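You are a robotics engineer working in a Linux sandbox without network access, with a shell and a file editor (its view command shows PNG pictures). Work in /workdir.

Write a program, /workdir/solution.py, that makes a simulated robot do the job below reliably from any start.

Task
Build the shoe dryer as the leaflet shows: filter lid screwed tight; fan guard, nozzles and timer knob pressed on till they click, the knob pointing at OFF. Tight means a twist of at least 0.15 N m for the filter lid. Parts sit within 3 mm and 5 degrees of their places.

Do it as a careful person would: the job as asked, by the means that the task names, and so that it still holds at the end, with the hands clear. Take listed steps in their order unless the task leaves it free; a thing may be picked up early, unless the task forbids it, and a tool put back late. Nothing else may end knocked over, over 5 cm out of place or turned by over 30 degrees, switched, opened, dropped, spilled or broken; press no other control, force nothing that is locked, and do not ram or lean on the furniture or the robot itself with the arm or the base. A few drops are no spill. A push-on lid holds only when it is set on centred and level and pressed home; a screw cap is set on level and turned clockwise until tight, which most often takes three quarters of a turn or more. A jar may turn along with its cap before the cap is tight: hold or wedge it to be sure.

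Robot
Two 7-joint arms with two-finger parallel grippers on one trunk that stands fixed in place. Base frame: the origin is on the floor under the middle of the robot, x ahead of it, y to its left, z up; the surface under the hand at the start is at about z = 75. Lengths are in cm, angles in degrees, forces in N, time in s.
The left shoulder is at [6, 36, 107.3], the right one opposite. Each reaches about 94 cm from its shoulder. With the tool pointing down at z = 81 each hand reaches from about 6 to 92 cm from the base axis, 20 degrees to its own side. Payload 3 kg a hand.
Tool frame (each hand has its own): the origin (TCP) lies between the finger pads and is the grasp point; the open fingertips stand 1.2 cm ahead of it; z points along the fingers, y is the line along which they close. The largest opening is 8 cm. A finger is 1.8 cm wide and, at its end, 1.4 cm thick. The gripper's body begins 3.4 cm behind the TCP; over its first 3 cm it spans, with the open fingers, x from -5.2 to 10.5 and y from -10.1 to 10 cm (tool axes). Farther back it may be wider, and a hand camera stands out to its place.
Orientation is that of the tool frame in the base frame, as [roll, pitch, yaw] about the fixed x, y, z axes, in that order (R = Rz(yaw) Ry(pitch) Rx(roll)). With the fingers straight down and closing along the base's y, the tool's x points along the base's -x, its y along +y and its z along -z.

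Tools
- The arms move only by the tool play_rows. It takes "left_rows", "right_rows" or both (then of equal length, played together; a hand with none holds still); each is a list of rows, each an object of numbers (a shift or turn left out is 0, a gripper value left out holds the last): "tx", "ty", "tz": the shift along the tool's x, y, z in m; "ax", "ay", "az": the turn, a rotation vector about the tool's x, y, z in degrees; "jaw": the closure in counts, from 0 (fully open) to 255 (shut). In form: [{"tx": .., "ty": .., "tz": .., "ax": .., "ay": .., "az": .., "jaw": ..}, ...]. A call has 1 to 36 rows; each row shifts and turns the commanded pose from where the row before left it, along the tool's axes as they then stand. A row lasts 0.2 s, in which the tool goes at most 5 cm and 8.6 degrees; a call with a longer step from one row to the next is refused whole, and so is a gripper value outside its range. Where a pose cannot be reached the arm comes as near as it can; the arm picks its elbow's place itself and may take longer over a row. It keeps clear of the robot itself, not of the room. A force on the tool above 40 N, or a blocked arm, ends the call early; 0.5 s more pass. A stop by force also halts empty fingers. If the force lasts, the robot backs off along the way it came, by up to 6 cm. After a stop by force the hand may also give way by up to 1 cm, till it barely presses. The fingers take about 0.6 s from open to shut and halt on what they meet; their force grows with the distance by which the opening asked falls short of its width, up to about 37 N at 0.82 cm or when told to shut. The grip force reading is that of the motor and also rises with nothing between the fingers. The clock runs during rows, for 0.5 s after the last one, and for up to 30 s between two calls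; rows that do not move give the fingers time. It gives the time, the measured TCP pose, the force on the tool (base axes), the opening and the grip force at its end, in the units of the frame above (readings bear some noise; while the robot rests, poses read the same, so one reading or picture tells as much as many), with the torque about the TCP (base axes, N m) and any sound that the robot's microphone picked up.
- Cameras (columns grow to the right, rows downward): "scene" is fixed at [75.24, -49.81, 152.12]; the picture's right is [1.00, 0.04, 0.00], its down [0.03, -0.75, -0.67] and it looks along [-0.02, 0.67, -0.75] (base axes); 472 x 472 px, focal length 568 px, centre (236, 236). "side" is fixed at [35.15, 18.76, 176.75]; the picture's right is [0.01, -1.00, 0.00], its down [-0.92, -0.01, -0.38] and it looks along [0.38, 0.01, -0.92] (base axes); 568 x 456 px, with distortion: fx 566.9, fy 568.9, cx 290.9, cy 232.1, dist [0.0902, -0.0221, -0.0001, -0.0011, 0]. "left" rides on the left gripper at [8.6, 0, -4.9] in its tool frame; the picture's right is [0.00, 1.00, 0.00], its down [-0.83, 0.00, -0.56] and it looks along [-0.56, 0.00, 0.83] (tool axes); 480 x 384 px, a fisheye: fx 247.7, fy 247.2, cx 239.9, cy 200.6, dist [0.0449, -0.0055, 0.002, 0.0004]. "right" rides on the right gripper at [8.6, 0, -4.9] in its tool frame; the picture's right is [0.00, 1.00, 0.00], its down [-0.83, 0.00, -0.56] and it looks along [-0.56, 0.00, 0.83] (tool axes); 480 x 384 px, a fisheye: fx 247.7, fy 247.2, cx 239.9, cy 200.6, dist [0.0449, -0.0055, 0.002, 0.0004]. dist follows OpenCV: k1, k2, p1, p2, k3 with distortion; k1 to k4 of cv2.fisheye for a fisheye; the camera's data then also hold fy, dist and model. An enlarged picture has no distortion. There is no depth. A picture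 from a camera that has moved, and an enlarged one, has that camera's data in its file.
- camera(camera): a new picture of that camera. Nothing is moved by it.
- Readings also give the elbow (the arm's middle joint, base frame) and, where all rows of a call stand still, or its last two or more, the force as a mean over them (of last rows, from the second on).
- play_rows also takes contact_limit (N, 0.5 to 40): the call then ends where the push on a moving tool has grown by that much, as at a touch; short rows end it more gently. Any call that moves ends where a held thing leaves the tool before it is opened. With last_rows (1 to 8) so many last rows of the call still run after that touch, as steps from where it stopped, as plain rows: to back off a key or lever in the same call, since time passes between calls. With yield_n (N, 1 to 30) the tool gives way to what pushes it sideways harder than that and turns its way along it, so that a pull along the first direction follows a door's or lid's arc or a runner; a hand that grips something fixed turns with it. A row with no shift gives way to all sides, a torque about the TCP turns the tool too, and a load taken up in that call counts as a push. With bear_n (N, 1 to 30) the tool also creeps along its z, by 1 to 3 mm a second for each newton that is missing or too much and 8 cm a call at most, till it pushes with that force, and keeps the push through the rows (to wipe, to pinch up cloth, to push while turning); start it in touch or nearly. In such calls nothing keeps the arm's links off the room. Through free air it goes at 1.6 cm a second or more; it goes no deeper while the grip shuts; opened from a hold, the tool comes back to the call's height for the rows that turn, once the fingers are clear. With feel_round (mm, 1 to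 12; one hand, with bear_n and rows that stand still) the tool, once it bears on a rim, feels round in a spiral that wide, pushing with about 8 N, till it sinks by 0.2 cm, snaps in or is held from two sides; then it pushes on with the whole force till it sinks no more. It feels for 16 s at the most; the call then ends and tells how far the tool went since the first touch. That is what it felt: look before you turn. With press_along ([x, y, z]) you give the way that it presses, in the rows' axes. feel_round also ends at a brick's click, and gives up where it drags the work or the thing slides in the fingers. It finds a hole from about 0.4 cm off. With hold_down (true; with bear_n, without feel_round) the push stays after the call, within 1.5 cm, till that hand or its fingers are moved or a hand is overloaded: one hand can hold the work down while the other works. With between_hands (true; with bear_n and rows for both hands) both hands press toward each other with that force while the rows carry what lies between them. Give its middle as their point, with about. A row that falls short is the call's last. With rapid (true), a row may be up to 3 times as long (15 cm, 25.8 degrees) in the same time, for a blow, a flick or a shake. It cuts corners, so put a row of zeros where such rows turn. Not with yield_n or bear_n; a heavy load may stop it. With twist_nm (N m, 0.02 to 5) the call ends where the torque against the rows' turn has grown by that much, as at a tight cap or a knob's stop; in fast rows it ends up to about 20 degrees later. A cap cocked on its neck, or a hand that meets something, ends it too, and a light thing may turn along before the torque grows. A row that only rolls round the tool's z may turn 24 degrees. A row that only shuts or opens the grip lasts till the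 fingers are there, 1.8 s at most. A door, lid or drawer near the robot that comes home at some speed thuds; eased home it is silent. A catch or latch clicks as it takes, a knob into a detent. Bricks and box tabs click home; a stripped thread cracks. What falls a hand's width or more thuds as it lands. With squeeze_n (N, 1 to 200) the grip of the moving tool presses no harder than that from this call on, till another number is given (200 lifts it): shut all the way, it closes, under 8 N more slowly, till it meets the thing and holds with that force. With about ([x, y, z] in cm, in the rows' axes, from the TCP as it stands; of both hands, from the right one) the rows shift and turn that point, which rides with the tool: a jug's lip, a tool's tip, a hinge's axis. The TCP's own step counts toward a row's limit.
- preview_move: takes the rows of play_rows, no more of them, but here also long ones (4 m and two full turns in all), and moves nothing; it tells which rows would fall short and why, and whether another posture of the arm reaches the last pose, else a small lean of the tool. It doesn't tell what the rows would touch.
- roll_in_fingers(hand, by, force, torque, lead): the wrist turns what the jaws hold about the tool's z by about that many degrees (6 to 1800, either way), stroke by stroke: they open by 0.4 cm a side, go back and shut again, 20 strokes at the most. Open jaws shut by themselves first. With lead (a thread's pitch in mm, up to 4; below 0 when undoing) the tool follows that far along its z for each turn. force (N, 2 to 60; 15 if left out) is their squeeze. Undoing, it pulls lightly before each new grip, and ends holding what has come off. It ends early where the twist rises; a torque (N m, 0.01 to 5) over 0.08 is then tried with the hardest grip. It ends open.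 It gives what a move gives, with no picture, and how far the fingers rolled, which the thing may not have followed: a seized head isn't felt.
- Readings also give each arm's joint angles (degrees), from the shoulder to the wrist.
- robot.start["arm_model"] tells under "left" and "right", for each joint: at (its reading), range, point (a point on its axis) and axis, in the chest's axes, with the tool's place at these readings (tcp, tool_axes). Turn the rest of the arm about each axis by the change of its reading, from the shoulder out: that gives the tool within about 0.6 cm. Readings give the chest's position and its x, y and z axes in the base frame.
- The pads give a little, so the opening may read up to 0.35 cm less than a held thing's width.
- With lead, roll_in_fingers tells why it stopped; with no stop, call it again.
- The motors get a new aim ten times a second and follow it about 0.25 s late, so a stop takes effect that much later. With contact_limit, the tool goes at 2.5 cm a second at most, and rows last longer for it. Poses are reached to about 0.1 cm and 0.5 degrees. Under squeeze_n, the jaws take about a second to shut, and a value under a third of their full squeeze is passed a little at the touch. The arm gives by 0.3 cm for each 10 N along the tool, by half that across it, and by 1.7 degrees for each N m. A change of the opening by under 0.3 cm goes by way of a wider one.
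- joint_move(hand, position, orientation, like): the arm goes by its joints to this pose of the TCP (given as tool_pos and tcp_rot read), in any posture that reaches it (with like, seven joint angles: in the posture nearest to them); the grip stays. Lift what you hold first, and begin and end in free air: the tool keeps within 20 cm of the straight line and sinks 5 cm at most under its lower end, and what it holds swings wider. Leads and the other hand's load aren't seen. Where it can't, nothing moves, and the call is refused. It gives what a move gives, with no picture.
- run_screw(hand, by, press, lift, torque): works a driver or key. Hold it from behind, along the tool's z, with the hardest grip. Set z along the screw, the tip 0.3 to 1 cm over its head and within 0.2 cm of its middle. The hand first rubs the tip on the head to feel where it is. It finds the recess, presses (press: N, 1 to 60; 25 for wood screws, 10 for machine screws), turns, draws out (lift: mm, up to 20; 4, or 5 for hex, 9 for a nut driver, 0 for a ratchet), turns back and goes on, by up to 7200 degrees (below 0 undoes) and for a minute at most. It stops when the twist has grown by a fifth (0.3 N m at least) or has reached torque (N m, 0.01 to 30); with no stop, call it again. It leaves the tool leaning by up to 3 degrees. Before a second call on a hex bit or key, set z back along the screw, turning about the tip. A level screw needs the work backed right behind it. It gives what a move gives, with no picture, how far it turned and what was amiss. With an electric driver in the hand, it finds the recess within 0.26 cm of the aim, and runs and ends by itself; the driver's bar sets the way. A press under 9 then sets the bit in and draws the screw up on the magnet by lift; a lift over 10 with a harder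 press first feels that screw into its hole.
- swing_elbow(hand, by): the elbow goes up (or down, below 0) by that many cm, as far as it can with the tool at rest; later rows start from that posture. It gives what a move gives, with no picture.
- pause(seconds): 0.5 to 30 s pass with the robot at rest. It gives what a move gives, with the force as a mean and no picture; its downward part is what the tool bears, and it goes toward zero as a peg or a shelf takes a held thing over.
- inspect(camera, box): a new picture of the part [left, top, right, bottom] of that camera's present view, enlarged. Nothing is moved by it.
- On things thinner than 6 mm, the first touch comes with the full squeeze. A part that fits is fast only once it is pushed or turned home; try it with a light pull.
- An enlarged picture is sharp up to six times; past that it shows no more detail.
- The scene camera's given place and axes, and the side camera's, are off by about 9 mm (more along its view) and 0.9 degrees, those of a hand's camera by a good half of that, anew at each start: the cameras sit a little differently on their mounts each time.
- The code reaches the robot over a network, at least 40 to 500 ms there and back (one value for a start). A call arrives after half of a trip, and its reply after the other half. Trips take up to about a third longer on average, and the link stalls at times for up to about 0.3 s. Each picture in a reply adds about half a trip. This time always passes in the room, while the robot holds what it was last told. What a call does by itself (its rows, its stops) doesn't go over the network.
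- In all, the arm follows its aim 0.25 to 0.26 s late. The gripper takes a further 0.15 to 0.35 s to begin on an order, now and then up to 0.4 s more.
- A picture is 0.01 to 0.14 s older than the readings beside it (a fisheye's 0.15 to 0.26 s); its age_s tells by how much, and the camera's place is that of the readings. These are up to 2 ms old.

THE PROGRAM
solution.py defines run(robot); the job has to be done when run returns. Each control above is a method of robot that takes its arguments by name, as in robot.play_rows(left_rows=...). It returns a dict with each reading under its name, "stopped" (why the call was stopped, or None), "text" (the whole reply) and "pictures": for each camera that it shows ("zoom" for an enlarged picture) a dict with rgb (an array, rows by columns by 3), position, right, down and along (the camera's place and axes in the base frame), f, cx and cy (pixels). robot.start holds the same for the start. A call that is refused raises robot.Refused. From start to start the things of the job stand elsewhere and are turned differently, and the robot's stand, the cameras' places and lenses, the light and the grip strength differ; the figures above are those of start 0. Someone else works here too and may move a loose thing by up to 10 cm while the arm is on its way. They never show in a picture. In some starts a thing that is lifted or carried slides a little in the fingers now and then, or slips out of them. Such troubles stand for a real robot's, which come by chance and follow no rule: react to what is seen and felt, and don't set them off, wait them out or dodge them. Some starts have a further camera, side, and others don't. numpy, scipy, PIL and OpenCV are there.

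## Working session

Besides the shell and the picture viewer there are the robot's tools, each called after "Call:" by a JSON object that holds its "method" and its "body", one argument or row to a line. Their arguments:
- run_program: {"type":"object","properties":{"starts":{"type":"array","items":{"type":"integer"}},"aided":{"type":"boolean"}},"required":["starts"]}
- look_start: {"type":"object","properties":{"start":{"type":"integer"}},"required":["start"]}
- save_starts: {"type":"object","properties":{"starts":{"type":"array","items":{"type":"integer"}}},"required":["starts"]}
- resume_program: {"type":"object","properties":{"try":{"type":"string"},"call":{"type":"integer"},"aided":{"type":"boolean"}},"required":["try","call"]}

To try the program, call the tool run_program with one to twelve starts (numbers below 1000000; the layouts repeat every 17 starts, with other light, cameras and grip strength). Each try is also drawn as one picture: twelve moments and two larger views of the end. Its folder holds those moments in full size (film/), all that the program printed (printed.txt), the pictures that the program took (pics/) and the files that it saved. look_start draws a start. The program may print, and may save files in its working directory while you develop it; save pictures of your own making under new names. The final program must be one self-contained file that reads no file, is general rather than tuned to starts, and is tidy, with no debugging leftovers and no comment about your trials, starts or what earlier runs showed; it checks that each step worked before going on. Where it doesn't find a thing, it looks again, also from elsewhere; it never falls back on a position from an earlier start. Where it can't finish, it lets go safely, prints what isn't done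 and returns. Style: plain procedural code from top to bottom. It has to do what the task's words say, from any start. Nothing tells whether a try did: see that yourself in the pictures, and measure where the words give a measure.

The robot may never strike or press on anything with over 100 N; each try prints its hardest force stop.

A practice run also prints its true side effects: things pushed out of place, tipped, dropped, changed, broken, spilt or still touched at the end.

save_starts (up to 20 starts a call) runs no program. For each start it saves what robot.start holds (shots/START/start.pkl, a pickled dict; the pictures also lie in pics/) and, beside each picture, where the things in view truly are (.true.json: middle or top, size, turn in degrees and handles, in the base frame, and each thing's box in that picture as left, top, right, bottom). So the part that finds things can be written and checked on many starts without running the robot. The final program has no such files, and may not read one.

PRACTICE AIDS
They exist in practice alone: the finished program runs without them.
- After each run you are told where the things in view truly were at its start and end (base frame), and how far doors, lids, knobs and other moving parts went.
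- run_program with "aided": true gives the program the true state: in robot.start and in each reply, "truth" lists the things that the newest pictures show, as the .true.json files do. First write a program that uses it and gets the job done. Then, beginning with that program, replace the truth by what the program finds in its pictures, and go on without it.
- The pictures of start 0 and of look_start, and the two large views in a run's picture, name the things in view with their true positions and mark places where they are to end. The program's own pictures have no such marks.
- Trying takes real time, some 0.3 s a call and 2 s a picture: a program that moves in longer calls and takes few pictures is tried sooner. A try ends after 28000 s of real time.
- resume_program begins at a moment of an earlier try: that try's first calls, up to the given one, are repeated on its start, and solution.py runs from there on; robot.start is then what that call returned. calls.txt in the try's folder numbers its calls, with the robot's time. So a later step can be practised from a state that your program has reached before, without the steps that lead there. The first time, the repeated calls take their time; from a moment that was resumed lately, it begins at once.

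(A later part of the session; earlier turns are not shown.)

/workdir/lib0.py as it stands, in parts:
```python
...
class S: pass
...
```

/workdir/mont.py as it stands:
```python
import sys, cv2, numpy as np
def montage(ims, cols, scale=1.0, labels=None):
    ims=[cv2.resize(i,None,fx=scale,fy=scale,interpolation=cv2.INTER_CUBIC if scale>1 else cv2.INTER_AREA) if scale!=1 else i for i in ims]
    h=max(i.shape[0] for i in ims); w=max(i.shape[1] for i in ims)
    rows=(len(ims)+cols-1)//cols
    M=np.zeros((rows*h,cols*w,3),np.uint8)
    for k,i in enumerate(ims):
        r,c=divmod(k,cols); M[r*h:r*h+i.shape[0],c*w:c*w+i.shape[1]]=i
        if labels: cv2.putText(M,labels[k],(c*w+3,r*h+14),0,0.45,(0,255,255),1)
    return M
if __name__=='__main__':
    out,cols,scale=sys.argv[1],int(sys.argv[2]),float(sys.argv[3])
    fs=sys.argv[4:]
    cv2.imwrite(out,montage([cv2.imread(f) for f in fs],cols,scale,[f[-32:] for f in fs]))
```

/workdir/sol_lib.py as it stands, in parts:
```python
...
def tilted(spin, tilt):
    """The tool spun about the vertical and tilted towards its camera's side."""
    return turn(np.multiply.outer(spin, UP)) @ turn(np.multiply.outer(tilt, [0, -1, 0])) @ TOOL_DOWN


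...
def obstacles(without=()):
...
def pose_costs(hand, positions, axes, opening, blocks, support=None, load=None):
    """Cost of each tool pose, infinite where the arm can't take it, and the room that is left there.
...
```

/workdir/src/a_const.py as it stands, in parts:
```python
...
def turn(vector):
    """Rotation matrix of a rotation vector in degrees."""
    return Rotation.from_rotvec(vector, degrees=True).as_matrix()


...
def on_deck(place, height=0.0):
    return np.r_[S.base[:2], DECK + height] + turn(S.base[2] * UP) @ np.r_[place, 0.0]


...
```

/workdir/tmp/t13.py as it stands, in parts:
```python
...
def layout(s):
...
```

```bash
cd /workdir; cat src/b_vision.py
```

```text
# ---------------------------------------------------------------- pictures

def camera_frame(pic):
    """Place and axes of a picture's camera, with the mounting error taken out."""
    mount = S.mount[pic.hand]
    return pic.position + pic.axes @ mount[:3], pic.axes @ turn(mount[3:])


def lens(pic, theta):
    t = theta * theta
    return 1 + t * (pic.dist[0] + t * (pic.dist[1] + t * (pic.dist[2] + t * pic.dist[3])))


def project(pic, points):
    eye, axes = camera_frame(pic)
    local = (points - eye) @ axes
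    side = np.hypot(local[..., 0], local[..., 1]) + 1e-9
    theta = np.arctan2(side, local[..., 2])
    bent = np.tan(np.minimum(theta, 1.5)) if pic.dist is None else theta * lens(pic, theta)
    return pic.centre + pic.focal * local[..., :2] * (bent / side)[..., None]


def rays(pic, pixels):
    flat = (pixels - pic.centre) / pic.focal
    bent = np.linalg.norm(flat, axis=-1, keepdims=True) + 1e-9
    theta = np.arctan(bent)
    if pic.dist is not None:
        for _ in range(6):
            theta = bent / lens(pic, theta)
    return np.concatenate([flat / bent * np.sin(theta), np.cos(theta)], -1) @ camera_frame(pic)[1].T


def distance_to_box(origin, directions, low, high):
    """How far rays go till they meet a box; 1000 where they miss it."""
    with np.errstate(divide="ignore", invalid="ignore"):
        a, b = (low - origin) / directions, (high - origin) / directions
    entry = np.minimum(a, b).max(-1).clip(0)
    return np.where(entry < np.maximum(a, b).min(-1), entry, 1000)


def develop(raw, hand, tool, opening):
    """A picture in which the deck's white is 1. A fourth layer tells how far the gripper lets one see."""
    pic = Record(hand=hand, tool=tool, position=np.array(raw["position"], float),
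                 axes=np.c_[raw["right"], raw["down"], raw["along"]], centre=np.array([raw["cx"], raw["cy"]]),
                 focal=np.array([raw["f"], raw.get("fy", raw["f"])]), dist=raw.get("dist"))
    rows, columns = raw["rgb"].shape[:2]
    pixels = np.stack(np.meshgrid(np.arange(1.5, columns, 3), np.arange(1.5, rows, 3)), -1)
    origin, directions = (camera_frame(pic)[0] - tool[0]) @ tool[1], rays(pic, pixels) @ tool[1]
    sight = np.where(angle_between(directions, pic.axes[:, 2] @ tool[1]) < 62, 1000.0, 0.0)
    for low, high in np.delete(hand_boxes(opening), 3, 0):
        sight = np.minimum(sight, distance_to_box(origin, directions, low - 0.08, high + 0.08))
    pic.layers = np.dstack([cv2.GaussianBlur(raw["rgb"].astype(np.float32), (0, 0), 0.6),
                            cv2.resize(sight, (columns, rows), interpolation=cv2.INTER_NEAREST)]).astype(np.float32)
    if S.base is not None:
        deck = colours(pic, np.array([on_deck((u, v)) for u in range(-8, 9, 2) for v in range(-14, 15, 2)]))
        deck = deck[np.isfinite(deck[:, 0])]
        if len(deck) > 40:
            S.white[hand] = np.percentile(deck, 70, axis=0)
    pic.layers[..., :3] /= S.white[hand]
    return pic


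def colours(pic, points):
    """Colours that the picture shows at these points in space; NaN where it does not show them."""
    pixels = project(pic, points).reshape(-1, 2).astype(np.float32) - 0.5
    grid = np.resize(pixels, (len(pixels) // 500 + 1, 500, 2))
    seen = cv2.remap(pic.layers, grid, None, cv2.INTER_LINEAR, borderValue=(np.nan,) * 4)
    seen = seen.reshape(-1, 4)[:len(pixels)].reshape(points.shape[:-1] + (4,))
    in_sight = np.linalg.norm(points - camera_frame(pic)[0], axis=-1) < seen[..., 3]
    return np.where(in_sight[..., None], seen[..., :3], np.nan)


def ramp(value, zero, one):
    return np.clip((value - zero) / (one - zero), 0, 1)


def likeness(kind, rgb):
    """How well colours suit a kind of thing, from 0 to 1."""
    red, green, blue = np.moveaxis(np.log(rgb + 0.04), -1, 0)
    warm, yellow, light = red - green, green - blue, rgb.mean(-1)
    plain = ramp(np.hypot(warm, yellow), 0.38, 0.22)
    if kind == "wheel":
        return ramp(warm - yellow, 0.2, 0.5)
    if kind == "nozzle":
        return ramp(warm, 0.32, 0.52) * ramp(yellow, 0.1, 0.35)
    if kind == "collar":
        return ramp(-warm - yellow, 0.2, 0.5)
    if kind == "lid":
        return 0.8 * plain * ramp(light, 0.2, 0.35) * ramp(light, 1.0, 0.72)
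    if kind == "socket":
        return ramp(light, 1.1, 0.2)
    dark = plain * (0.7 * ramp(light, 0.55, 0.25) + 0.25 * ramp(light, 1.0, 0.5))
    return np.maximum(dark, ramp(yellow - 2 * abs(warm), 0.05, 0.3)) if kind == "filter" else dark


# ---------------------------------------------------------------- outlines

def outline(shape, feet, axes, eye, spacing):
    """Points on the silhouettes of round bodies, their outward normals and which body each is of."""
    radius, level = shape.T
    height = dot(eye - feet, axes)[:, None]
    flat = eye - feet - height * axes
    away = np.linalg.norm(flat, axis=1, keepdims=True) + 1e-6
    slope = np.diff(radius) / np.diff(level)
    grazing = (radius[:-1] + slope * (height - level[:-1])) / away
    limits = np.c_[np.where(height < level[0], -2, 2), grazing, np.where(height > level[-1], -2, 2)]
    samples = []
    for i, (r, z) in enumerate(shape):
        phi = np.linspace(0, 2 * np.pi, int(2 * np.pi * r / spacing), endpoint=False)
        body, k = np.nonzero((np.cos(phi) > limits[:, [i]]) != (np.cos(phi) > limits[:, [i + 1]]))
        samples.append(np.c_[body, phi[k], np.tile([r, z, 0, 1, 0], (len(k), 1))])
        if i < len(slope):
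            body = np.nonzero(abs(grazing[:, i]) < 1)[0]
            for rise in np.arange(spacing / 2, level[i + 1] - z, spacing):
                side = np.tile([r + slope[i] * rise, z + rise, slope[i], 0, 1], (len(body), 1))
                samples += [np.c_[body, sign * np.arccos(grazing[body, i]), side] for sign in (1, -1)]
    body, phi, r, z, outward, around, upward = np.vstack(samples).T[:, :, None]
    body = body[:, 0].astype(int)
    axis, front = axes[body], (flat / away)[body]
    radial = np.cos(phi) * front + np.sin(phi) * np.cross(axis, front)
    points = feet[body] + r * radial + z * axis
    normals = unit(np.cross(points - eye, outward * radial + around * np.cross(axis, radial) + upward * axis))
    return points, normals * np.sign(dot(normals, points - feet[body] - level.mean() * axis))[:, None], body


def find_edges(pic, kind, foot, axis, reach):
    """Points on a body's silhouette and rings, their normals, how far along these the picture has
    its edge, and a weight for each."""
    eye, height = camera_frame(pic)[0], SHAPES[kind][-1, 1]
    rings = RINGS.get(kind, []) if angle_between(eye - foot - height * axis, axis) < 78 else []
    shapes = [(SHAPES[kind], 0)] + [(np.array([(r, height - 0.001), (r, height)]), sign) for r, sign in rings]
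    lines = [outline(shape, foot[None], axis[None], eye, 0.2) for shape, _ in shapes]
    points, normals = (np.concatenate([line[i] for line in lines]) for i in (0, 1))
    signs = np.concatenate([np.full(len(line[0]), shape[1]) for line, shape in zip(lines, shapes)])[:, None]
    pixel = np.linalg.norm(points - eye, axis=1) / min(pic.focal[0], 600)
    step = np.median(pixel) / 2
    offsets = np.arange(-int(reach / step) - 9, int(reach / step) + 6) * step
    rgb = colours(pic, points[:, None] + offsets[:, None] * normals[:, None])
    seen = np.isfinite(rgb).all((1, 2))
    points, normals, signs, pixel, rgb = points[seen], normals[seen], signs[seen], pixel[seen], rgb[seen]
    fall = (rgb[:, 4:-6] + rgb[:, 5:-5] - rgb[:, 9:-1] - rgb[:, 8:-2]) / 2
    change = np.linalg.norm(fall, axis=2)
    before, here, after = change[:, :-2], change[:, 1:-1], change[:, 2:]
    like = likeness(kind, rgb)
    inside = np.maximum(like[:, :-12], like[:, 4:-8])
    suits = np.where(signs, inside * (fall[:, 1:-1].sum(2) * signs > 0), inside * (1 - like[:, 12:]))
    shifts = offsets[8:-4] - step / 2
    merit = (here >= before) * (here > after) * ramp(here, 0.015, 0.2) * suits * (1 - 0.3 * (shifts / (reach + step)) ** 2)
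    best = np.arange(len(points)), merit.argmax(1)
    between = (before - after)[best] / (2 * (before + after - 2 * here)[best] - 1e-9)
    shift = shifts[best[1]] + step * np.clip(between, -1, 1)
    return points, normals, shift, ramp(merit[best], 0.01, 0.25) / (0.5 * pixel + 0.03)


def robust_solve(rows, values, weights, prior_rows, prior_values, scale):
    """Weighted least squares with priors, in which values that are off by over `scale` count less."""
    step = np.zeros(rows.shape[1])
    for widen in (4, 2, 1, 1):
        w = weights / (1 + ((rows @ step - values) / (scale * widen)) ** 2)
        step = np.linalg.lstsq(np.vstack([rows * w[:, None], prior_rows]), np.r_[values * w, prior_values], None)[0]
    return step


def fit(pics, kind, foot, axis, spread, lean, reach=0.5):
    """Fits a part's pose to pictures. `spread` (three rows) and `lean` (two rows) are the ways in
    which its middle may be off and turned, each as long as the doubt about it. Gives the foot, the
    axis and the share of the visible outline that lies on an edge."""
    half = SHAPES[kind][-1, 1] / 2
    middle, first_axis, state = foot + half * axis, axis, np.zeros(5)
    for width in (reach, reach * 0.6, 0.2, 0.15, 0.12):
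        edges = [find_edges(pic, kind, foot, axis, width) for pic in pics]
        points, normals, shift, weights = (np.concatenate(column) for column in zip(*edges))
        if len(points) < 12:
            return foot, axis, 0.0
        rows = np.c_[normals @ spread.T, np.cross(points - foot - half * axis, normals) @ np.radians(lean).T]
        step = robust_solve(rows, shift, weights, np.eye(5), -state, width / 3)
        state += step
        axis = turn(state[3:] @ lean) @ first_axis
        foot = middle + state[:3] @ spread - half * axis
    return foot, axis, np.mean((abs(shift - rows @ step) < 0.1) & (weights > 1))


def hidden_by_base(pic, points):
    if S.base is None:
        return np.zeros(points.shape[:-1], bool)
    eye, yaw = camera_frame(pic)[0], turn(S.base[2] * UP)
    corner = np.r_[BASE_HALF, 0.0]
    local = (points - on_deck((0, 0))) @ yaw, (eye - points) @ yaw
    return (distance_to_box(*local, -corner - (DECK - TABLE) * UP, corner) < 1) & (points[..., 2] < DECK)


def rate(pics, kind, feet, axes):
    """How well the pictures bear out each of these poses of a part, from 0 to 1."""
    total, count = np.zeros(len(feet)), np.full(len(feet), 4.0)
    for pic in pics:
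        points, normals, body = outline(SHAPES[kind], feet, axes, camera_frame(pic)[0], 0.8)
        core, inner, outer = (colours(pic, points + way * normals) for way in (-0.7, -0.25, 0.25))
        value = (likeness(kind, inner) + likeness(kind, core)) / 2 * (1 - 0.5 * likeness(kind, outer))
        value *= ramp(np.linalg.norm(inner - outer, axis=1), 0.02, 0.14)
        seen = np.isfinite(value) & ~hidden_by_base(pic, points)
        total += np.bincount(body[seen], value[seen], len(feet))
        count += np.bincount(body[seen], minlength=len(feet))
    return total / count


def search(pics, kind, feet, axes, limit=8):
    """The best separate poses among these, as (rating, foot, axis)."""
    radius, height = SHAPES[kind][:, 0].max(), SHAPES[kind][-1, 1]
    side = unit(np.cross(axes, [0.6, 0.8, 0.0]))
    probes = np.stack([feet + height * 0.7 * axes + 0.7 * radius * way
                       for way in (side, -side, np.cross(axes, side), -np.cross(axes, side))])
    like = np.array([likeness(kind, colours(pic, probes)) for pic in pics])
    keep = np.nansum(like, (0, 1)) > 0.45 * np.isfinite(like).sum((0, 1)) + 0.5
    feet, axes, found = feet[keep], axes[keep], []
    rating = np.concatenate([[]] + [rate(pics, kind, feet[i:i + 3000], axes[i:i + 3000])
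                                    for i in range(0, len(feet), 3000)])
    middles = feet + height / 2 * axes
    while len(found) < limit and len(rating) and rating.max() > 0.15:
        best = rating.argmax()
        found.append((rating[best], feet[best], axes[best]))
        rating[np.linalg.norm(middles - middles[best], axis=1) < radius + 1] = 0
    return found


# ---------------------------------------------------------------- the base and its surroundings

def match_flat(pics, level, pattern, middle, span, yaws):
    """Best place (x, y, yaw) and correlation of a brightness pattern that lies flat at a height."""
    cell, best = 0.3, (None, -1.0)
    size = np.array(pattern.shape) // 2 + (np.array(span) / cell).astype(int)
    grid = np.stack(np.meshgrid(*[np.arange(-n, n + 1) * cell for n in size], [0.0], indexing="ij"), -1)[:, :, 0]
    for yaw in yaws:
        points = np.r_[middle, level] + grid @ turn(yaw * UP).T
        views = np.array([np.where(hidden_by_base(pic, points), np.nan, colours(pic, points).min(-1)) for pic in pics])
        light = (np.nansum(views, 0) + 0.005) / (np.isfinite(views).sum(0) + 0.01)
        score = cv2.matchTemplate(light.astype(np.float32), pattern.astype(np.float32), cv2.TM_CCOEFF_NORMED)
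        at = np.unravel_index(score.argmax(), score.shape)
        if score[at] > best[1]:
            best = np.r_[points[tuple(at + np.array(pattern.shape) // 2)][:2], yaw], score[at]
    return best


def pattern_grid(half_x, half_y):
    return np.meshgrid(*[np.arange(-int(h / 0.3), int(h / 0.3) + 1) * 0.3 for h in (half_x, half_y)], indexing="ij")


def match_base(pic):
    u, v = pattern_grid(*(BASE_HALF + 2))
    pattern = np.where((abs(u) < BASE_HALF[0]) & (abs(v) < BASE_HALF[1]), 1.0, 0.4)
    for place in (FAN, STUD):
        pattern[np.hypot(u - place[0], v - place[1]) < 2.5] = 0.0
    return match_flat([pic], DECK, pattern, (70, 22), (20, 20), np.arange(-44, 45, 2))


def match_wall(pics):
    """The wall on the left shows as a light face beyond the dark gap at the table's edge."""
    u, v = pattern_grid(12, 4)
    return match_flat(pics, TABLE, np.interp(v, [-1.2, -0.6, 1.4], [0.45, 0.25, 0.8]), (62, 70), (0, 14), [0])


def match_leaflet(pics):
    u, v = pattern_grid(2.5, LEAFLET_HALF + 4)
    return match_flat(pics, TABLE, (u > 0) * (abs(v) < LEAFLET_HALF) * 1.0, (93, 22), (12, 16), np.arange(-18, 19, 2))


def deck_marks():
    return [("well", FAN, 0.0), ("disc", STUD, 0.0)] + [("socket", place, 0.0) for place in SOCKETS]


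def fit_base(pics, reaches, calibrate):
    """Fits the base's place to the marks on its deck and, if asked, the cameras' mounts with it.
    Gives the share of the marks' outlines that lie on an edge."""
    prior = 1 / np.r_[3, 3, 10, np.tile([0.5] * 3 + [0.6] * 3, 2) * (1 if calibrate else 1e-6)]
    for reach in reaches:
        blocks = []
        for pic in pics:
            eye, axes = camera_frame(pic)
            for kind, place, height in deck_marks():
                foot = on_deck(place, height)
                if kind == "socket" and (reach > 0.5 or angle_between(eye - foot, UP) > 55):
                    continue
                points, normals, shift, weights = find_edges(pic, kind, foot, UP, reach)
                rows = np.zeros((len(points), 15))
                rows[:, :3] = np.c_[normals[:, :2], np.radians(np.cross(points - on_deck((0, 0)), normals)[:, 2])]
                first = 3 if pic.hand == "left" else 9
                rows[:, first:first + 6] = -np.c_[normals @ axes, np.radians(np.cross(points - eye, normals) @ axes)]
                blocks.append((rows, shift, weights))
        rows, shift, weights = (np.concatenate(block) for block in zip(*blocks))
        known = np.r_[0, 0, 0, S.mount["left"], S.mount["right"]] * calibrate
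        step = robust_solve(rows, shift, weights, np.diag(prior), -known * prior, reach / 3)
        S.base = S.base + step[:3]
        S.mount = {"left": S.mount["left"] + step[3:9], "right": S.mount["right"] + step[9:]}
    return np.mean((abs(shift - rows @ step) < 0.06) & (weights > 1)) if len(shift) > 30 else 0.0
```

```bash
cd /workdir; cat src/c_plan.py; cat tmp/t13.py
```

```text
# ---------------------------------------------------------------- room for the arm

TOOL_DOWN = np.diag([-1.0, 1.0, -1.0])
PAD = np.array([0.0, 0.0, 0.3])
GRIP_HEIGHTS = {"wheel": [1.15], "guard": [1.8, 2.3], "filter": [2.0], "lid": [1.15], "knob": [1.2],
                "tube": [13.0], "collar": [1.15], "nozzle": [2.9]}


def tool_axes(lean, spin):
    """Tool orientations: spun about the vertical, then leant by a horizontal rotation vector."""
    return turn(lean) @ turn(np.multiply.outer(spin, UP)) @ TOOL_DOWN


def lean_and_spin(axes):
    back = -axes[..., 2]
    lean = unit(np.cross(UP, back)) * angle_between(UP, back)[..., None]
    upright = turn(-lean) @ axes
    return lean, np.degrees(np.arctan2(-upright[..., 1, 0], -upright[..., 0, 0]))


def tilted(spin, tilt):
    """The tool spun about the vertical and tilted towards its camera's side."""
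    return turn(np.multiply.outer(spin, UP)) @ turn(np.multiply.outer(tilt, [0, -1, 0])) @ TOOL_DOWN


def arm_posture(hand, positions, axes):
    """Balls (middles, radii) round the wrist and forearm, and the cost of each pose for the joints."""
    side, finger = SIDES[hand], axes[..., 2]
    flange = positions - 20.7 * finger
    forearm = flange - S.shoulder[hand]
    for _ in range(4):
        offset = unit(forearm - dot(forearm, finger)[:, None] * finger)
        wrist = flange - 8.8 * offset
        reach = np.linalg.norm(wrist - S.shoulder[hand], axis=1, keepdims=True)
        line = (wrist - S.shoulder[hand]) / reach
        droop = np.arccos(np.clip((reach ** 2 + 39.3 ** 2 - 32.7 ** 2) / (2 * reach * 39.3), -1, 1)) + 0.21
        forearm = line * np.cos(droop) + unit(line * line[:, 2:] - UP) * np.sin(droop)
    bulge = side * np.cross(finger, offset)
    twist = angle_between(bulge, side * np.cross(forearm, UP))
    roll = side * np.degrees(np.arctan2(-dot(offset, axes[..., 1]), -dot(offset, axes[..., 0])))
    roll = (roll + 225) % 360 - 225
    cost = (ramp(reach[:, 0], 67, 71) ** 2 + ramp(twist, 30, 70) + ramp(angle_between(forearm, finger), 30, 10)
            + 0.5 * ramp(abs(roll), 20, 200))
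    possible = (reach[:, 0] < 70.8) & (twist < 70) & (angle_between(forearm, finger) > 10) & (roll > -195) & (roll < 107)
    middles = [wrist, wrist + 8 * bulge, wrist + 8 * bulge - 8 * forearm, wrist + 6 * bulge - 15 * forearm,
               wrist + bulge - 23 * forearm, wrist + 4.4 * offset, flange, flange + 4 * finger, flange + 8 * finger]
    return np.stack(middles, 1), np.array([6.6, 6.2, 5.8, 6.0, 7.5, 6.0, 5.2, 4.9, 4.8]), np.where(possible, cost, np.inf)


def hand_points(opening):
    """Points on the edges of the gripper's boxes, the margin of each, and which are on the fingers."""
    points, margins = [], []
    for i, (low, high) in enumerate(hand_boxes(opening)):
        ticks = [np.linspace(a, b, int(np.ceil((b - a) / (1.0 if i > 3 else 1.9))) + 1) for a, b in zip(low, high)]
        grid = np.stack(np.meshgrid(*ticks), -1).reshape(-1, 3)
        grid = grid[((grid == low) | (grid == high)).sum(1) + (grid[:, 2] == high[2]) >= 2 + (grid[:, 2] == low[2])]
        points.append(grid)
        margins.append(np.full(len(grid), 0.0 if i > 3 else 0.3 if i == 3 else 0.2))
    return np.vstack(points), np.concatenate(margins)


def block(middle, top, radius=0.0, half=(0.0, 0.0), yaw=0.0, lean=0.0):
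    """An obstacle: a box with rounded corners that reaches from the floor up to `top`."""
    return [middle[0], middle[1], top, radius, half[0], half[1], np.radians(yaw), np.tan(np.radians(lean))]


def part_blocks(part):
    shape = SHAPES[part.kind]
    radius, height = shape[:, 0].max(), shape[-1, 1]
    if part.axis[2] > 0.9:
        top = part.foot + height * part.axis
        if part.kind == "nozzle":
            return [block(part.foot, top[2] - 0.9, radius), block(top, top[2], 1.4)]
        return [block(top, top[2], radius)]
    middle, level = part.foot + height / 2 * part.axis, np.hypot(*part.axis[:2])
    top = middle[2] + abs(part.axis[2]) * height / 2 + level * radius
    if level < 0.5:
        return [block(middle, top, radius + level * height / 2)]
    return [block(middle, top, 0, (height / 2, radius), np.degrees(np.arctan2(part.axis[1], part.axis[0])))]


def obstacles(without=()):
    leaflet = S.leaflet[:2] + turn(S.leaflet[2] * UP)[:2, 0] * 14.5
    blocks = [block((70, 20), TABLE, 0, (99, 99)), block((70, S.wall + 50), 300, 0, (99, 50)),
              block(leaflet, 104, 0, (15, LEAFLET_HALF + 2), S.leaflet[2], LEAFLET_LEAN),
              block(S.base, DECK, 0.5, BASE_HALF - 0.5, S.base[2]), block(on_deck(STUD), DECK + 4.4, 0.6),
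              block(on_deck(FAN), DECK + 2.6, 0.6), block(on_deck(TIMER), DECK + 1.5, 0.6)]
    blocks += [block(on_deck(place), DECK + 2.45, 2.0) for place in SOCKETS] + S.holders
    for part in S.parts:
        if not any(part is other for other in without):
            blocks += part_blocks(part)
    return np.array(blocks)


def gaps(points, blocks):
    """Distance of each point from the nearest obstacle."""
    least = np.full(points.shape[:-1], 9.0, np.float32)
    x, y, z = np.moveaxis(points, -1, 0).astype(np.float32)
    for bx, by, top, radius, half_x, half_y, yaw, lean in blocks.astype(np.float32):
        dx, dy = x - bx, y - by
        u = abs(dx * np.cos(yaw) + dy * np.sin(yaw) - lean * (z - TABLE)) - half_x
        v = abs(dy * np.cos(yaw) - dx * np.sin(yaw)) - half_y
        aside = np.sqrt(u.clip(0) ** 2 + v.clip(0) ** 2) + np.maximum(u, v).clip(None, 0) - radius
        above = z - top
        gap = np.sqrt(aside.clip(0) ** 2 + above.clip(0) ** 2) + np.maximum(aside, above).clip(None, 0)
        least = np.minimum(least, gap)
    return least


def pose_costs(hand, positions, axes, opening, blocks, support=None, load=None):
    """Cost of each tool pose, infinite where the arm can't take it, and the room that is left there.
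    The fingers may come close to what is no higher than `support`; `load` are balls in the tool frame."""
    balls, radii, cost = arm_posture(hand, positions, axes)
    room, ok = np.full(len(cost), -9.0), np.isfinite(cost)
    points, margins = hand_points(opening)
    if load is not None:
        points, margins = np.vstack([points, load[:, :3]]), np.r_[margins, load[:, 3]]
    world = positions[ok, None] + points @ axes[ok].transpose(0, 2, 1)
    tips = (margins == 0) & (support is not None)
    room[ok] = np.minimum((gaps(balls[ok], blocks) - radii).min(1), (gaps(world[:, ~tips], blocks) - margins[~tips]).min(1))
    if tips.any():
        room[ok] = np.minimum(room[ok], gaps(world[:, tips], blocks[blocks[:, 2] > support + 0.7]).min(1))
    return cost, room


def work_costs(hand, positions, axes, opening, blocks, support, rise):
    """Cost of tool poses at which a part is taken or set down, coming from `rise` above."""
    cost, room = pose_costs(hand, positions, axes, opening, blocks, support)
    cost = np.maximum(cost, arm_posture(hand, positions + rise * UP, axes)[2])
    return np.where(room > 0.15, cost + 2 * ramp(room, 1.3, 0.15) ** 2, np.inf)


def width_of(kind):
    return 2 * SHAPES[kind][:, 0].max()


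def open_width(kind):
    return min(width_of(kind) + 1.3, 8.0)


def pick_options(hand, part, blocks):
    """Ways to take a part: costs, tool positions and axes, and a grip number. Ways with the same
    number hold the part alike but for a turn about its axis."""
    kind, upright = part.kind, part.axis[2] > 0.9
    if abs(part.axis[2]) > 0.9:
        spins = np.arange(-180, 180, 7.5)
    else:
        spins = np.degrees(np.arctan2(part.axis[1], part.axis[0])) + np.array([0, 180])
    tilts = [0] if kind == "lid" and upright else []
    tilts = np.r_[np.arange(-48, 49, 8)]
    spin, tilt, height = (a.ravel() for a in np.meshgrid(spins, tilts, GRIP_HEIGHTS[kind]))
    axes = tilted(spin, tilt)
    number = np.unique(np.c_[tilt, height, spin * (abs(part.axis[2]) <= 0.9)], axis=0, return_inverse=True)[1].ravel()
    pads = part.foot + height[:, None] * part.axis
    support = part.level
    pads[:, 2] = np.maximum(pads[:, 2], support + 0.25 + 0.9 * (abs(axes[:, 2, 0]) + abs(axes[:, 2, 2])))
    positions = pads - axes @ PAD
    cost = work_costs(hand, positions, axes, open_width(kind), blocks, support, 7) + (tilt / 35) ** 2
    return cost, positions, axes, number


def hold_of(part, position, axes):
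    """A part's pose in the frame of the tool."""
    return Record(foot=(part.foot - position) @ axes, axis=part.axis @ axes, arrow=part.arrow @ axes)


def place_options(hand, kind, hold, goal, blocks):
    """Ways to bring a held part to a goal: costs, tool positions and axes."""
    axes = TOOL_DOWN
    leaning = axes @ hold.axis
    axes = turn(unit(np.cross(leaning, UP) + [0, 1e-9, 0]) * angle_between(leaning, UP)) @ axes
    spins = np.arange(-180, 180, 7.5)
    if goal.arrow is not None:
        arrow = axes @ hold.arrow
        spins = np.degrees([np.arctan2(goal.arrow[1], goal.arrow[0]) - np.arctan2(arrow[1], arrow[0])])
    axes = turn(np.multiply.outer(spins, UP)) @ axes
    positions = goal.foot - axes @ hold.foot
    cost = work_costs(hand, positions, axes, open_width(kind), blocks, goal.foot[2], goal.rise)
    if goal.screwed and angle_between(leaning, UP) > 3:
        cost += np.inf
    return cost, positions, axes


def plan_transfer(part, goal, hands):
    """The cheapest way to take a part and bring it to a goal in one grip, or None."""
    best = None
    blocks = obstacles([part])
    at_goal = obstacles([part] + goal.on)
    for hand in hands:
        cost, positions, axes, number = pick_options(hand, part, blocks)
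        tried = set()
        for i in np.argsort(cost):
            if cost[i] >= (best.cost if best else np.inf):
                break
            if number[i] not in tried or goal.arrow is not None:
                tried.add(number[i])
                placing = place_options(hand, part.kind, hold_of(part, positions[i], axes[i]), goal, at_goal)
                total = cost[i] + placing[0].min()
                if total < (best.cost if best else np.inf):
                    best = Record(cost=total, hand=hand, part=part, goal=goal, position=positions[i], axes=axes[i])
    return best
from t5 import *
import json
def layout(s):
    st=pickle.load(open(f'/workdir/shots/{s}/start.pkl','rb')); th=json.load(open(f'/workdir/shots/{s}/pics/000_scene.true.json'))['things']
    b=[t for t in th if t['name']=='dryer base'][0]; S.base=np.r_[b['centre'][:2],b['yaw']+90]
    S.mount={'left':np.zeros(6),'right':np.zeros(6)}; S.white={'left':np.float32(170),'right':np.float32(170)}
    S.shoulder={h:np.array([6,36*k,107.3]) for h,k in SIDES.items()}
    pics=[develop(st['pictures'][h],h,(np.array(st[h+'_tool_pos']),Rotation.from_euler('xyz',st[h+'_tcp_rot'],degrees=True).as_matrix()),8) for h in SIDES]
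    S.leaflet=match_leaflet(pics)[0]; S.wall=70 if s in (2,4,10) else 65
    S.parts=[Record(kind=k,foot=p,axis=UP,arrow=turn(UP*(s*97%360-180 if 0 else 20))[:,0],level=75.5,done=False) for k,p in truth_parts([{'r':{'truth':th}}])]
    tubes=[p.foot for p in S.parts if p.kind=='tube']; S.holders=[]
    for t in tubes:
        o=sorted(tubes,key=lambda q:np.linalg.norm(q-t))[1]-t
        S.holders.append(block(t+o/2,78.3,0,(5.5,2.3),np.degrees(np.arctan2(o[1],o[0]))))
def goals():
    G=lambda k,pl,h,rise,**kw: Record(**{**dict(kind=k,foot=on_deck(pl,h),rise=rise,arrow=None,screwed=False,on=[],place=pl),**kw})
    return [G('wheel',FAN,.7,5),G('guard',FAN,0,6),G('filter',STUD,.3,7),G('lid',STUD,3.3,4,screwed=True),G('knob',TIMER,.2,5,arrow=turn(S.base[2]*UP)[:,0])]+[G('tube',p,0,5) for p in SOCKETS]+[G('collar',p,12.4,9) for p in SOCKETS]+[G('nozzle',p,13.7,7) for p in SOCKETS]
def desc(pl):
    l,sp=lean_and_spin(pl.axes); t=np.degrees(np.arcsin(-pl.axes[2,0])); return f"{pl.hand[0]}{sp:.0f}/{t:.0f}:{pl.cost:.1f}"
if __name__=='__main__':
  for s in map(int,sys.argv[1:]):
    layout(s); t0=time.time(); out=[]
    for g in goals():
        g.on=[p for p in S.parts if p.done and np.linalg.norm((p.foot-g.foot)[:2])<1]
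        cands=sorted([p for p in S.parts if p.kind==g.kind and not p.done],key=lambda p:abs(p.foot[1]-g.foot[1]))
        cands=[p for p in cands if (p.foot[1]>22)==(g.place[1]>0)] or cands
        plans=[x for x in (plan_transfer(p,g,SIDES) for p in cands) if x]
        if plans: pl=min(plans,key=lambda x:x.cost); p=pl.part; out.append(g.kind[:2]+' '+desc(pl))
        else:
            p=cands[0]; spot=Record(foot=on_deck((-21,-10),TABLE-DECK),rise=5,arrow=None,screwed=False,on=[])
            a=plan_transfer(p,spot,SIDES); p.foot=spot.foot; p.level=75; b=plan_transfer(p,g,SIDES)
            out.append(g.kind[:2]+' ['+(desc(a) if a else 'NONE')+' '+(desc(b) if b else 'NONE')+']')
        p.foot=g.foot-(9.95*UP if g.kind=='collar' else 0); p.done=True
    print(s,S.leaflet.round(),' | '.join(out),round(time.time()-t0))
```

```bash
cd /workdir; python3 mont.py tmp/m.png 2 1.5 start0/pics/000_scene.png start0/pics/000_side.png start0/pics/000_left.png start0/pics/000_right.png; cat lib0.py; cat tmp/t5.py; cat tmp/t1.py
```

```text
import numpy as np, cv2, pickle
from scipy.spatial.transform import Rotation as Rot
np.set_printoptions(precision=3, suppress=True, linewidth=160)
class S: pass
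def upd(r):
    if 'left_tool_pos' in r: S.r = r
    return r
def pose(h):
    return np.array(S.r[h+'_tool_pos'],float), Rot.from_euler('xyz', S.r[h+'_tcp_rot'], degrees=True).as_matrix()
def ori(yaw=0., tilt=0.):
    return (Rot.from_euler('z', yaw, degrees=True)*Rot.from_euler('y', -tilt, degrees=True)).as_matrix() @ np.diag([-1.,1,-1])
def rows_to(p0,R0,p1,R1,step=4.0,turn=8.0):
    rv = Rot.from_matrix(R0.T@R1).as_rotvec(degrees=True)
    n = max(1,int(np.ceil(max(np.linalg.norm(p1-p0)/step, np.linalg.norm(rv)/turn))))
    rows=[]; R=R0
    for i in range(n):
        t = R.T@(p1-p0)/n/100; a=rv/n
        rows.append(dict(tx=t[0],ty=t[1],tz=t[2],ax=a[0],ay=a[1],az=a[2]))
        R = R@Rot.from_rotvec(a,degrees=True).as_matrix()
    return [{k:float(v) for k,v in r.items()} for r in rows]
def goto(h,p,R=None,step=4.0,jaw=None,**kw):
    p0,R0=pose(h)
    if R is None: R=R0
    p=np.array(p,float)
    rows=rows_to(p0,R0,p,R,step)
    if jaw is not None: rows[0]['jaw']=jaw
    for i in range(0,len(rows),36):
        r=upd(S.robot.play_rows(**{h+'_rows':rows[i:i+36]},**kw))
        if r['stopped']: break
    q,Q=pose(h)
    print('goto',h,p,'err',q-p,Rot.from_matrix(Q@R.T).as_rotvec(degrees=True),'F',r[h+'_contact_force'],'stop',r['stopped'],'t',r['clock'],list(r.get('pictures',{})))
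    return r
def project(pic,P):
    P=np.atleast_2d(P)-pic['position']
    x,y,z=P@pic['right'],P@pic['down'],P@pic['along']
    if pic.get('model')=='fisheye':
        r=np.hypot(x,y)+1e-9; th=np.arctan2(r,z); k=pic['dist']
        d=th*(1+k[0]*th**2+k[1]*th**4+k[2]*th**6+k[3]*th**8)
        return np.c_[pic['cx']+pic['f']*d*x/r, pic['cy']+pic['fy']*d*y/r]
    return np.c_[pic['cx']+pic['f']*x/z, pic['cy']+pic['f']*y/z]
def cam(h):
    r=S.robot.camera(camera=h); return r['pictures'][h]
def zoom(h,pic,P,half=40):
    u,v=project(pic,P)[0]
    r=S.robot.inspect(camera=h,box=[float(u-half),float(v-half*.8),float(u+half),float(v+half*.8)])
    return r['pictures']['zoom']
STD=('stop','clock','left_','right_','chest','left joints','right joints')
def extra(r): return [l for l in r['text'].split('\n') if not l.startswith(STD)]
def play(h,rows,tag='',**kw):
    r=upd(S.robot.play_rows(**{h+'_rows':rows},**kw))
    if tag: print(tag,r[h+'_tool_pos'],r[h+'_tcp_rot'],'F',r[h+'_contact_force'],'T',r[h+'_torque'],'open',r[h+'_opening'],r[h+'_gripper_force'],(r['stopped'] or '')[:70],extra(r),r['clock'])
    return r
def mv(h,p,R=None,step=4.0,tag='',jaw=None,**kw):
    p0,R0=pose(h)
    if R is None: R=R0
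    rows=rows_to(p0,R0,np.array(p,float),R,step)
    if jaw is not None: rows[0]['jaw']=jaw
    for i in range(0,len(rows),35):
        r=play(h,rows[i:i+35],tag,**kw)
        if r['stopped']: break
    return r
def settle(h,p,R,tol=0.06):
    for k in range(6):
        q,Q=pose(h); e=np.linalg.norm((q-p)[:2]); a=np.linalg.norm(Rot.from_matrix(Q@R.T).as_rotvec(degrees=True))
        if e<tol and a<0.3 and abs(q[2]-p[2])<0.15: break
        mv(h,q+(p-q)*(1 if k==0 else .6),R)
    q,Q=pose(h); print('  settled',k,q-p,a)
def jaw_for(w): return float(np.clip(255*(1-w/8.0),0,255))
def shot(h,half=60,P=None):
    pic=cam(h)
    if half: zoom(h,pic,pose(h)[0] if P is None else P,half)
def pick(h,xy,z,R,w,sq=15,up=90):
    p=np.r_[xy,z]
    mv(h,[xy[0],xy[1],max(up,pose(h)[0][2])],R,jaw=jaw_for(w)); mv(h,p+[0,0,4],R); settle(h,p+[0,0,4],R,0.15)
    mv(h,p,R,step=1,contact_limit=6,tag='down'); settle(h,p,R,0.1)
    play(h,[{'jaw':255}],'grip',squeeze_n=sq)
    mv(h,p+[0,0,3],R,step=1.5); mv(h,[xy[0],xy[1],up],R,tag='lifted')
from t1 import *
from dbg import *
NM={'fan wheel':'wheel','fan guard':'guard','air filter':'filter','air tube':'tube','drip collar':'collar','nozzle':'nozzle'}
def truth_parts(D):
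    T={}
    for d in D:
        for t in d['r']['truth']:
            if t['name'] in NM: T[(t['name'],tuple(t['centre']))]=t
    out=[(NM[t['name']],np.r_[t['centre'][:2],t['foot_top_z'][0]]) for t in T.values()]
    f=[t for t in T.values() if t['name']=='air filter'][0]; Q=turn((f['yaw']+90)*UP); p=np.r_[f['centre'][:2],75.5]
    return out+[('lid',p+Q@[0,-9.2,0]),('knob',p+Q@[22.4,2,0])]
if __name__=='__main__':
  C={}
  for s in (1,3,4,6,8,10,11,15):
    P,D=load(s,True)
    for kind,p in truth_parts(D)+[('table',np.array([52,0,75.])),('table',np.array([55,35,75.]))]:
        pic=P['L' if p[1]>22 else 'R']
        if kind=='table': c=colours(pic,p+np.random.randn(20,3)*[1,1,0]); C.setdefault(kind,[]).append(np.nanmedian(c,0)[None]); continue
        X,N,_=outline(SHAPES[kind],p[None],UP[None],camera_frame(pic)[0],0.3)
        C.setdefault(kind,[]).append(colours(pic,X-0.35*N)); C.setdefault(kind+'_out',[]).append(colours(pic,X+0.35*N))
        if kind=='lid': print(s,np.nanmedian(C['lid'][-1],0),C.get('table',[0])[-1])
  for k,v in C.items():
    v=np.vstack(v); v=v[np.isfinite(v[:,0])]; r,g,b=np.log(v+.04).T
    print(k.ljust(11),'light',np.percentile(v.mean(1),[3,25,50,75,97]).round(2),'warm',np.percentile(r-g,[3,50,97]).round(2),'yellow',np.percentile(g-b,[3,50,97]).round(2))
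import sys,time,pickle; sys.path.insert(0,'/workdir')
from sol_lib import *
np.set_printoptions(precision=3, suppress=True, linewidth=170)
def load(s,quiet=False,use=None):
    D=[d for d in pickle.load(open(f'/workdir/runs/008_start{s}/data.pkl','rb')) if d['tag']!='scene']
    S.base=None; S.mount={'left':np.zeros(6),'right':np.zeros(6)}; S.white={'left':np.float32(170),'right':np.float32(170)}
    dev=lambda d: develop(d['rgb'] is None or d,d['hand'],(d['p'],d['R']),8.0)
    P={d['tag']:dev(d) for d in D}; t=time.time()
    S.base,sc=match_base(P['V1']); b0=S.base.copy()
    P={d['tag']:dev(d) for d in D}
    sh=fit_base([P[k] for k in (use or ('V1','C0','C1','C2','C3','D0','D1','D2'))],(1.2,0.8,0.45,0.3,0.2,0.12,0.1),True)
    truth=D[0]['r']['truth']; b=[t for t in truth if t['name']=='dryer base'][0]
    if not quiet: print(s,round(sc,2),b0,S.base,b['centre'],b['yaw']+90,round(sh,2),S.white['left'].round(),S.white['right'].round(),'\n   ',S.mount['left'],S.mount['right'],round(time.time()-t,1))
    return {d['tag']:dev(d) for d in D},D
if __name__=='__main__':
  for s in (1,3,4,6,8,10,11,15):
    P,D=load(s); print('    white by view',[int(100*np.nanmedian(colours(p,np.array([on_deck((u,v)) for u in (-1,0,1) for v in range(-10,11)])))) for p in P.values()])
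    m=np.r_[S.base,S.mount['left'],S.mount['right']]
    load(s,True,('V1','C1','C3','D0','D2')); print('    fewer',np.r_[S.base,S.mount['left'],S.mount['right']]-m)
```

View /workdir/tmp/m.png

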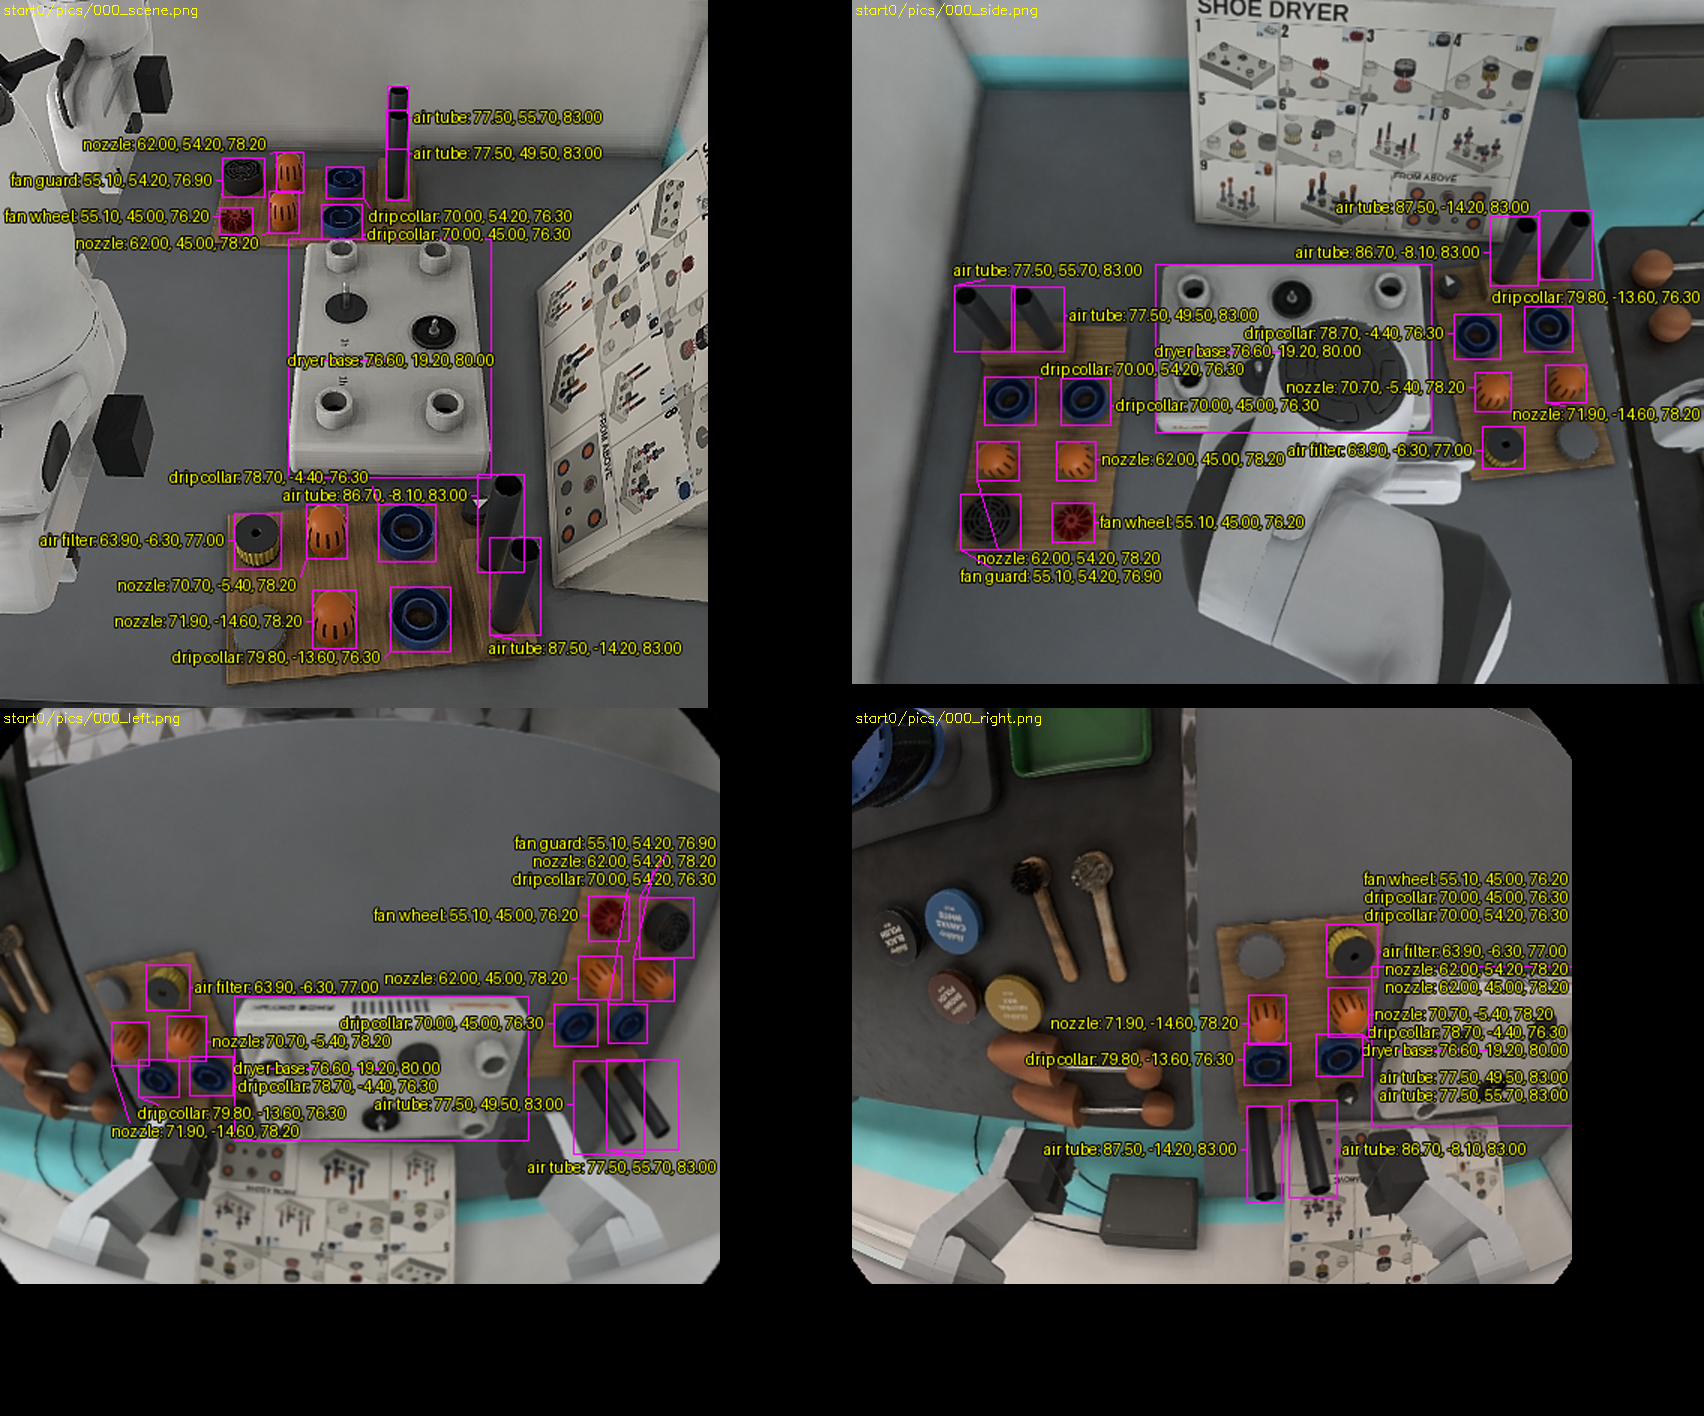

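```bash
cd /workdir/tmp; cat > t14.py <<'EOF'
from t13 import *
def best(hand,part,blocks,opening,show=False):
    spin,tilt=(a.ravel() for a in np.meshgrid(np.arange(-180,180,5.),np.arange(-60,61,5.)))
    axes=tilted(spin,tilt); pads=np.tile(part.foot+1.3*UP,(len(spin),1))
    pads[:,2]=np.maximum(pads[:,2],75.5+.25+.9*(abs(axes[:,2,0])+abs(axes[:,2,2])))
    pos=pads-axes@PAD
    c,room=pose_costs(hand,pos,axes,opening,blocks,75.5)
    i=room.argmax(); return f"{hand[0]} {spin[i]:.0f}/{tilt[i]:.0f} room {room[i]:.2f} c {c[i]:.1f}"
for s in range(17):
    layout(s); k=[p for p in S.parts if p.kind=='knob'][0]
    S.parts=[p for p in S.parts if p.kind not in('wheel','guard','filter','lid')]
    tubes=sorted([p for p in S.parts if p.kind=='tube'],key=lambda p:np.linalg.norm(p.foot-k.foot))
    loc=(k.foot-on_deck((0,0)))@turn(S.base[2]*UP)
    print(s,k.foot[:2].round(1),loc[:2].round(1),S.leaflet.round(),[best(h,k,obstacles([k]),4.0) for h in SIDES],'| no inner',[best(h,k,obstacles([k,tubes[0]]),4.0) for h in SIDES])
EOF
python3 t14.py
```

```text
0 [85.9 -1.6] [  8.9 -20.9] [96. 17. -6.] ['l -180/-60 room -9.00 c inf', 'r 40/35 room -1.29 c 1.3'] | no inner ['l -180/-60 room -9.00 c inf', 'r 40/35 room -1.29 c 1.3']
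1 [86.3 -2.9] [ 12.7 -22.2] [95. 24.  8.] ['l -180/-60 room -9.00 c inf', 'r 35/35 room -0.95 c 1.3'] | no inner ['l -180/-60 room -9.00 c inf', 'r 35/35 room -0.89 c 1.3']
2 [84.2  4.2] [ 14.7 -21.3] [89. 36.  0.] ['l 150/-20 room 0.44 c 1.2', 'r -150/-40 room -1.15 c 2.2'] | no inner ['l 150/-20 room 0.44 c 1.2', 'r -150/-40 room -1.15 c 2.2']
3 [78.5 -0.2] [  7.7 -22.2] [ 93.  27. -12.] ['l 145/-10 room -0.69 c 0.9', 'r 155/-10 room -0.69 c 1.1'] | no inner ['l -140/-25 room -0.50 c 0.9', 'r 75/10 room 1.06 c 0.9']
4 [82.5  4.6] [  8.1 -21.1] [90. 23. -6.] ['l 150/-15 room -0.87 c 1.0', 'r 45/30 room -0.97 c 1.0'] | no inner ['l 150/-15 room -0.87 c 1.0', 'r -125/-45 room -0.20 c 2.4']
5 [77.5 -1.1] [ -0.5 -24.8] [94. 29.  0.] ['l 120/-35 room -0.38 c 1.2', 'r 130/-10 room -0.20 c 1.1'] | no inner ['l 85/-15 room 1.28 c 1.1', 'r 70/5 room 1.50 c 0.7']
6 [86.2 -4.3] [ 17.3 -21.3] [95. 19.  6.] ['l -180/-60 room -9.00 c inf', 'r 170/-40 room -0.13 c 1.7'] | no inner ['l -180/-60 room -9.00 c inf', 'r 170/-35 room -0.02 c 1.4']
7 [79.9 -2.1] [  6.4 -24.4] [90. 20.  4.] ['l 115/-35 room -0.39 c 0.9', 'r 140/-25 room -0.50 c 1.0'] | no inner ['l 100/-30 room -0.16 c 1.1', 'r 65/10 room 1.26 c 0.9']
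8 [87.1 -4. ] [  9.6 -25.4] [95. 28.  2.] ['l -180/-60 room -9.00 c inf', 'r 35/35 room -0.85 c 1.3'] | no inner ['l -180/-60 room -9.00 c inf', 'r -160/-35 room -0.42 c 1.8']
9 [81.8 -3.4] [  5.3 -26.3] [92. 25.  4.] ['l 120/-40 room -0.01 c 1.5', 'r 145/-30 room -0.46 c 1.1'] | no inner ['l 120/-40 room -0.01 c 1.5', 'r 55/15 room 1.07 c 0.8']
10 [86.6  4. ] [ 21.8 -20.7] [92. 34.  4.] ['l 155/-30 room 0.26 c 1.6', 'r -180/-60 room -9.00 c inf'] | no inner ['l 155/-30 room 0.26 c 1.6', 'r -180/-60 room -9.00 c inf']
11 [83.2 -2.8] [  5.3 -25.2] [97. 15.  2.] ['l 120/-40 room -0.15 c 1.6', 'r -160/-25 room -0.76 c 0.9'] | no inner ['l 120/-40 room -0.15 c 1.6', 'r 50/20 room 0.18 c 0.9']
12 [82.6 -4.5] [  8.6 -25.3] [94. 13. -6.] ['l -40/30 room -0.18 c 1.0', 'r 145/-30 room -0.44 c 1.2'] | no inner ['l -40/30 room -0.18 c 1.0', 'r 55/15 room 1.02 c 0.9']
13 [79.8  1. ] [ 11.1 -21.5] [91. 17. -8.] ['l 145/-10 room 0.36 c 1.2', 'r 150/-25 room -0.46 c 1.1'] | no inner ['l 145/-10 room 0.36 c 1.2', 'r -120/-35 room 0.26 c 1.0']
14 [84.1 -3.9] [ 12.5 -23.4] [92. 21. -2.] ['l 150/-35 room 0.35 c 1.9', 'r 160/-30 room -0.39 c 1.1'] | no inner ['l 150/-35 room 0.35 c 1.9', 'r -130/-40 room 0.10 c 1.7']
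15 [81.5 -0.3] [  2.8 -23.4] [92. 24.  0.] ['l -175/-20 room -1.07 c 1.1', 'r -125/-40 room -0.81 c 1.6'] | no inner ['l 105/-30 room -0.79 c 1.2', 'r 55/20 room 0.18 c 0.7']
16 [79.7 -3.7] [ 12.4 -24.9] [94. 17. -6.] ['l 145/-25 room 0.58 c 0.9', 'r 130/-25 room 0.94 c 1.1'] | no inner ['l 100/-30 room 0.76 c 1.3', 'r 55/10 room 1.29 c 0.5']
```

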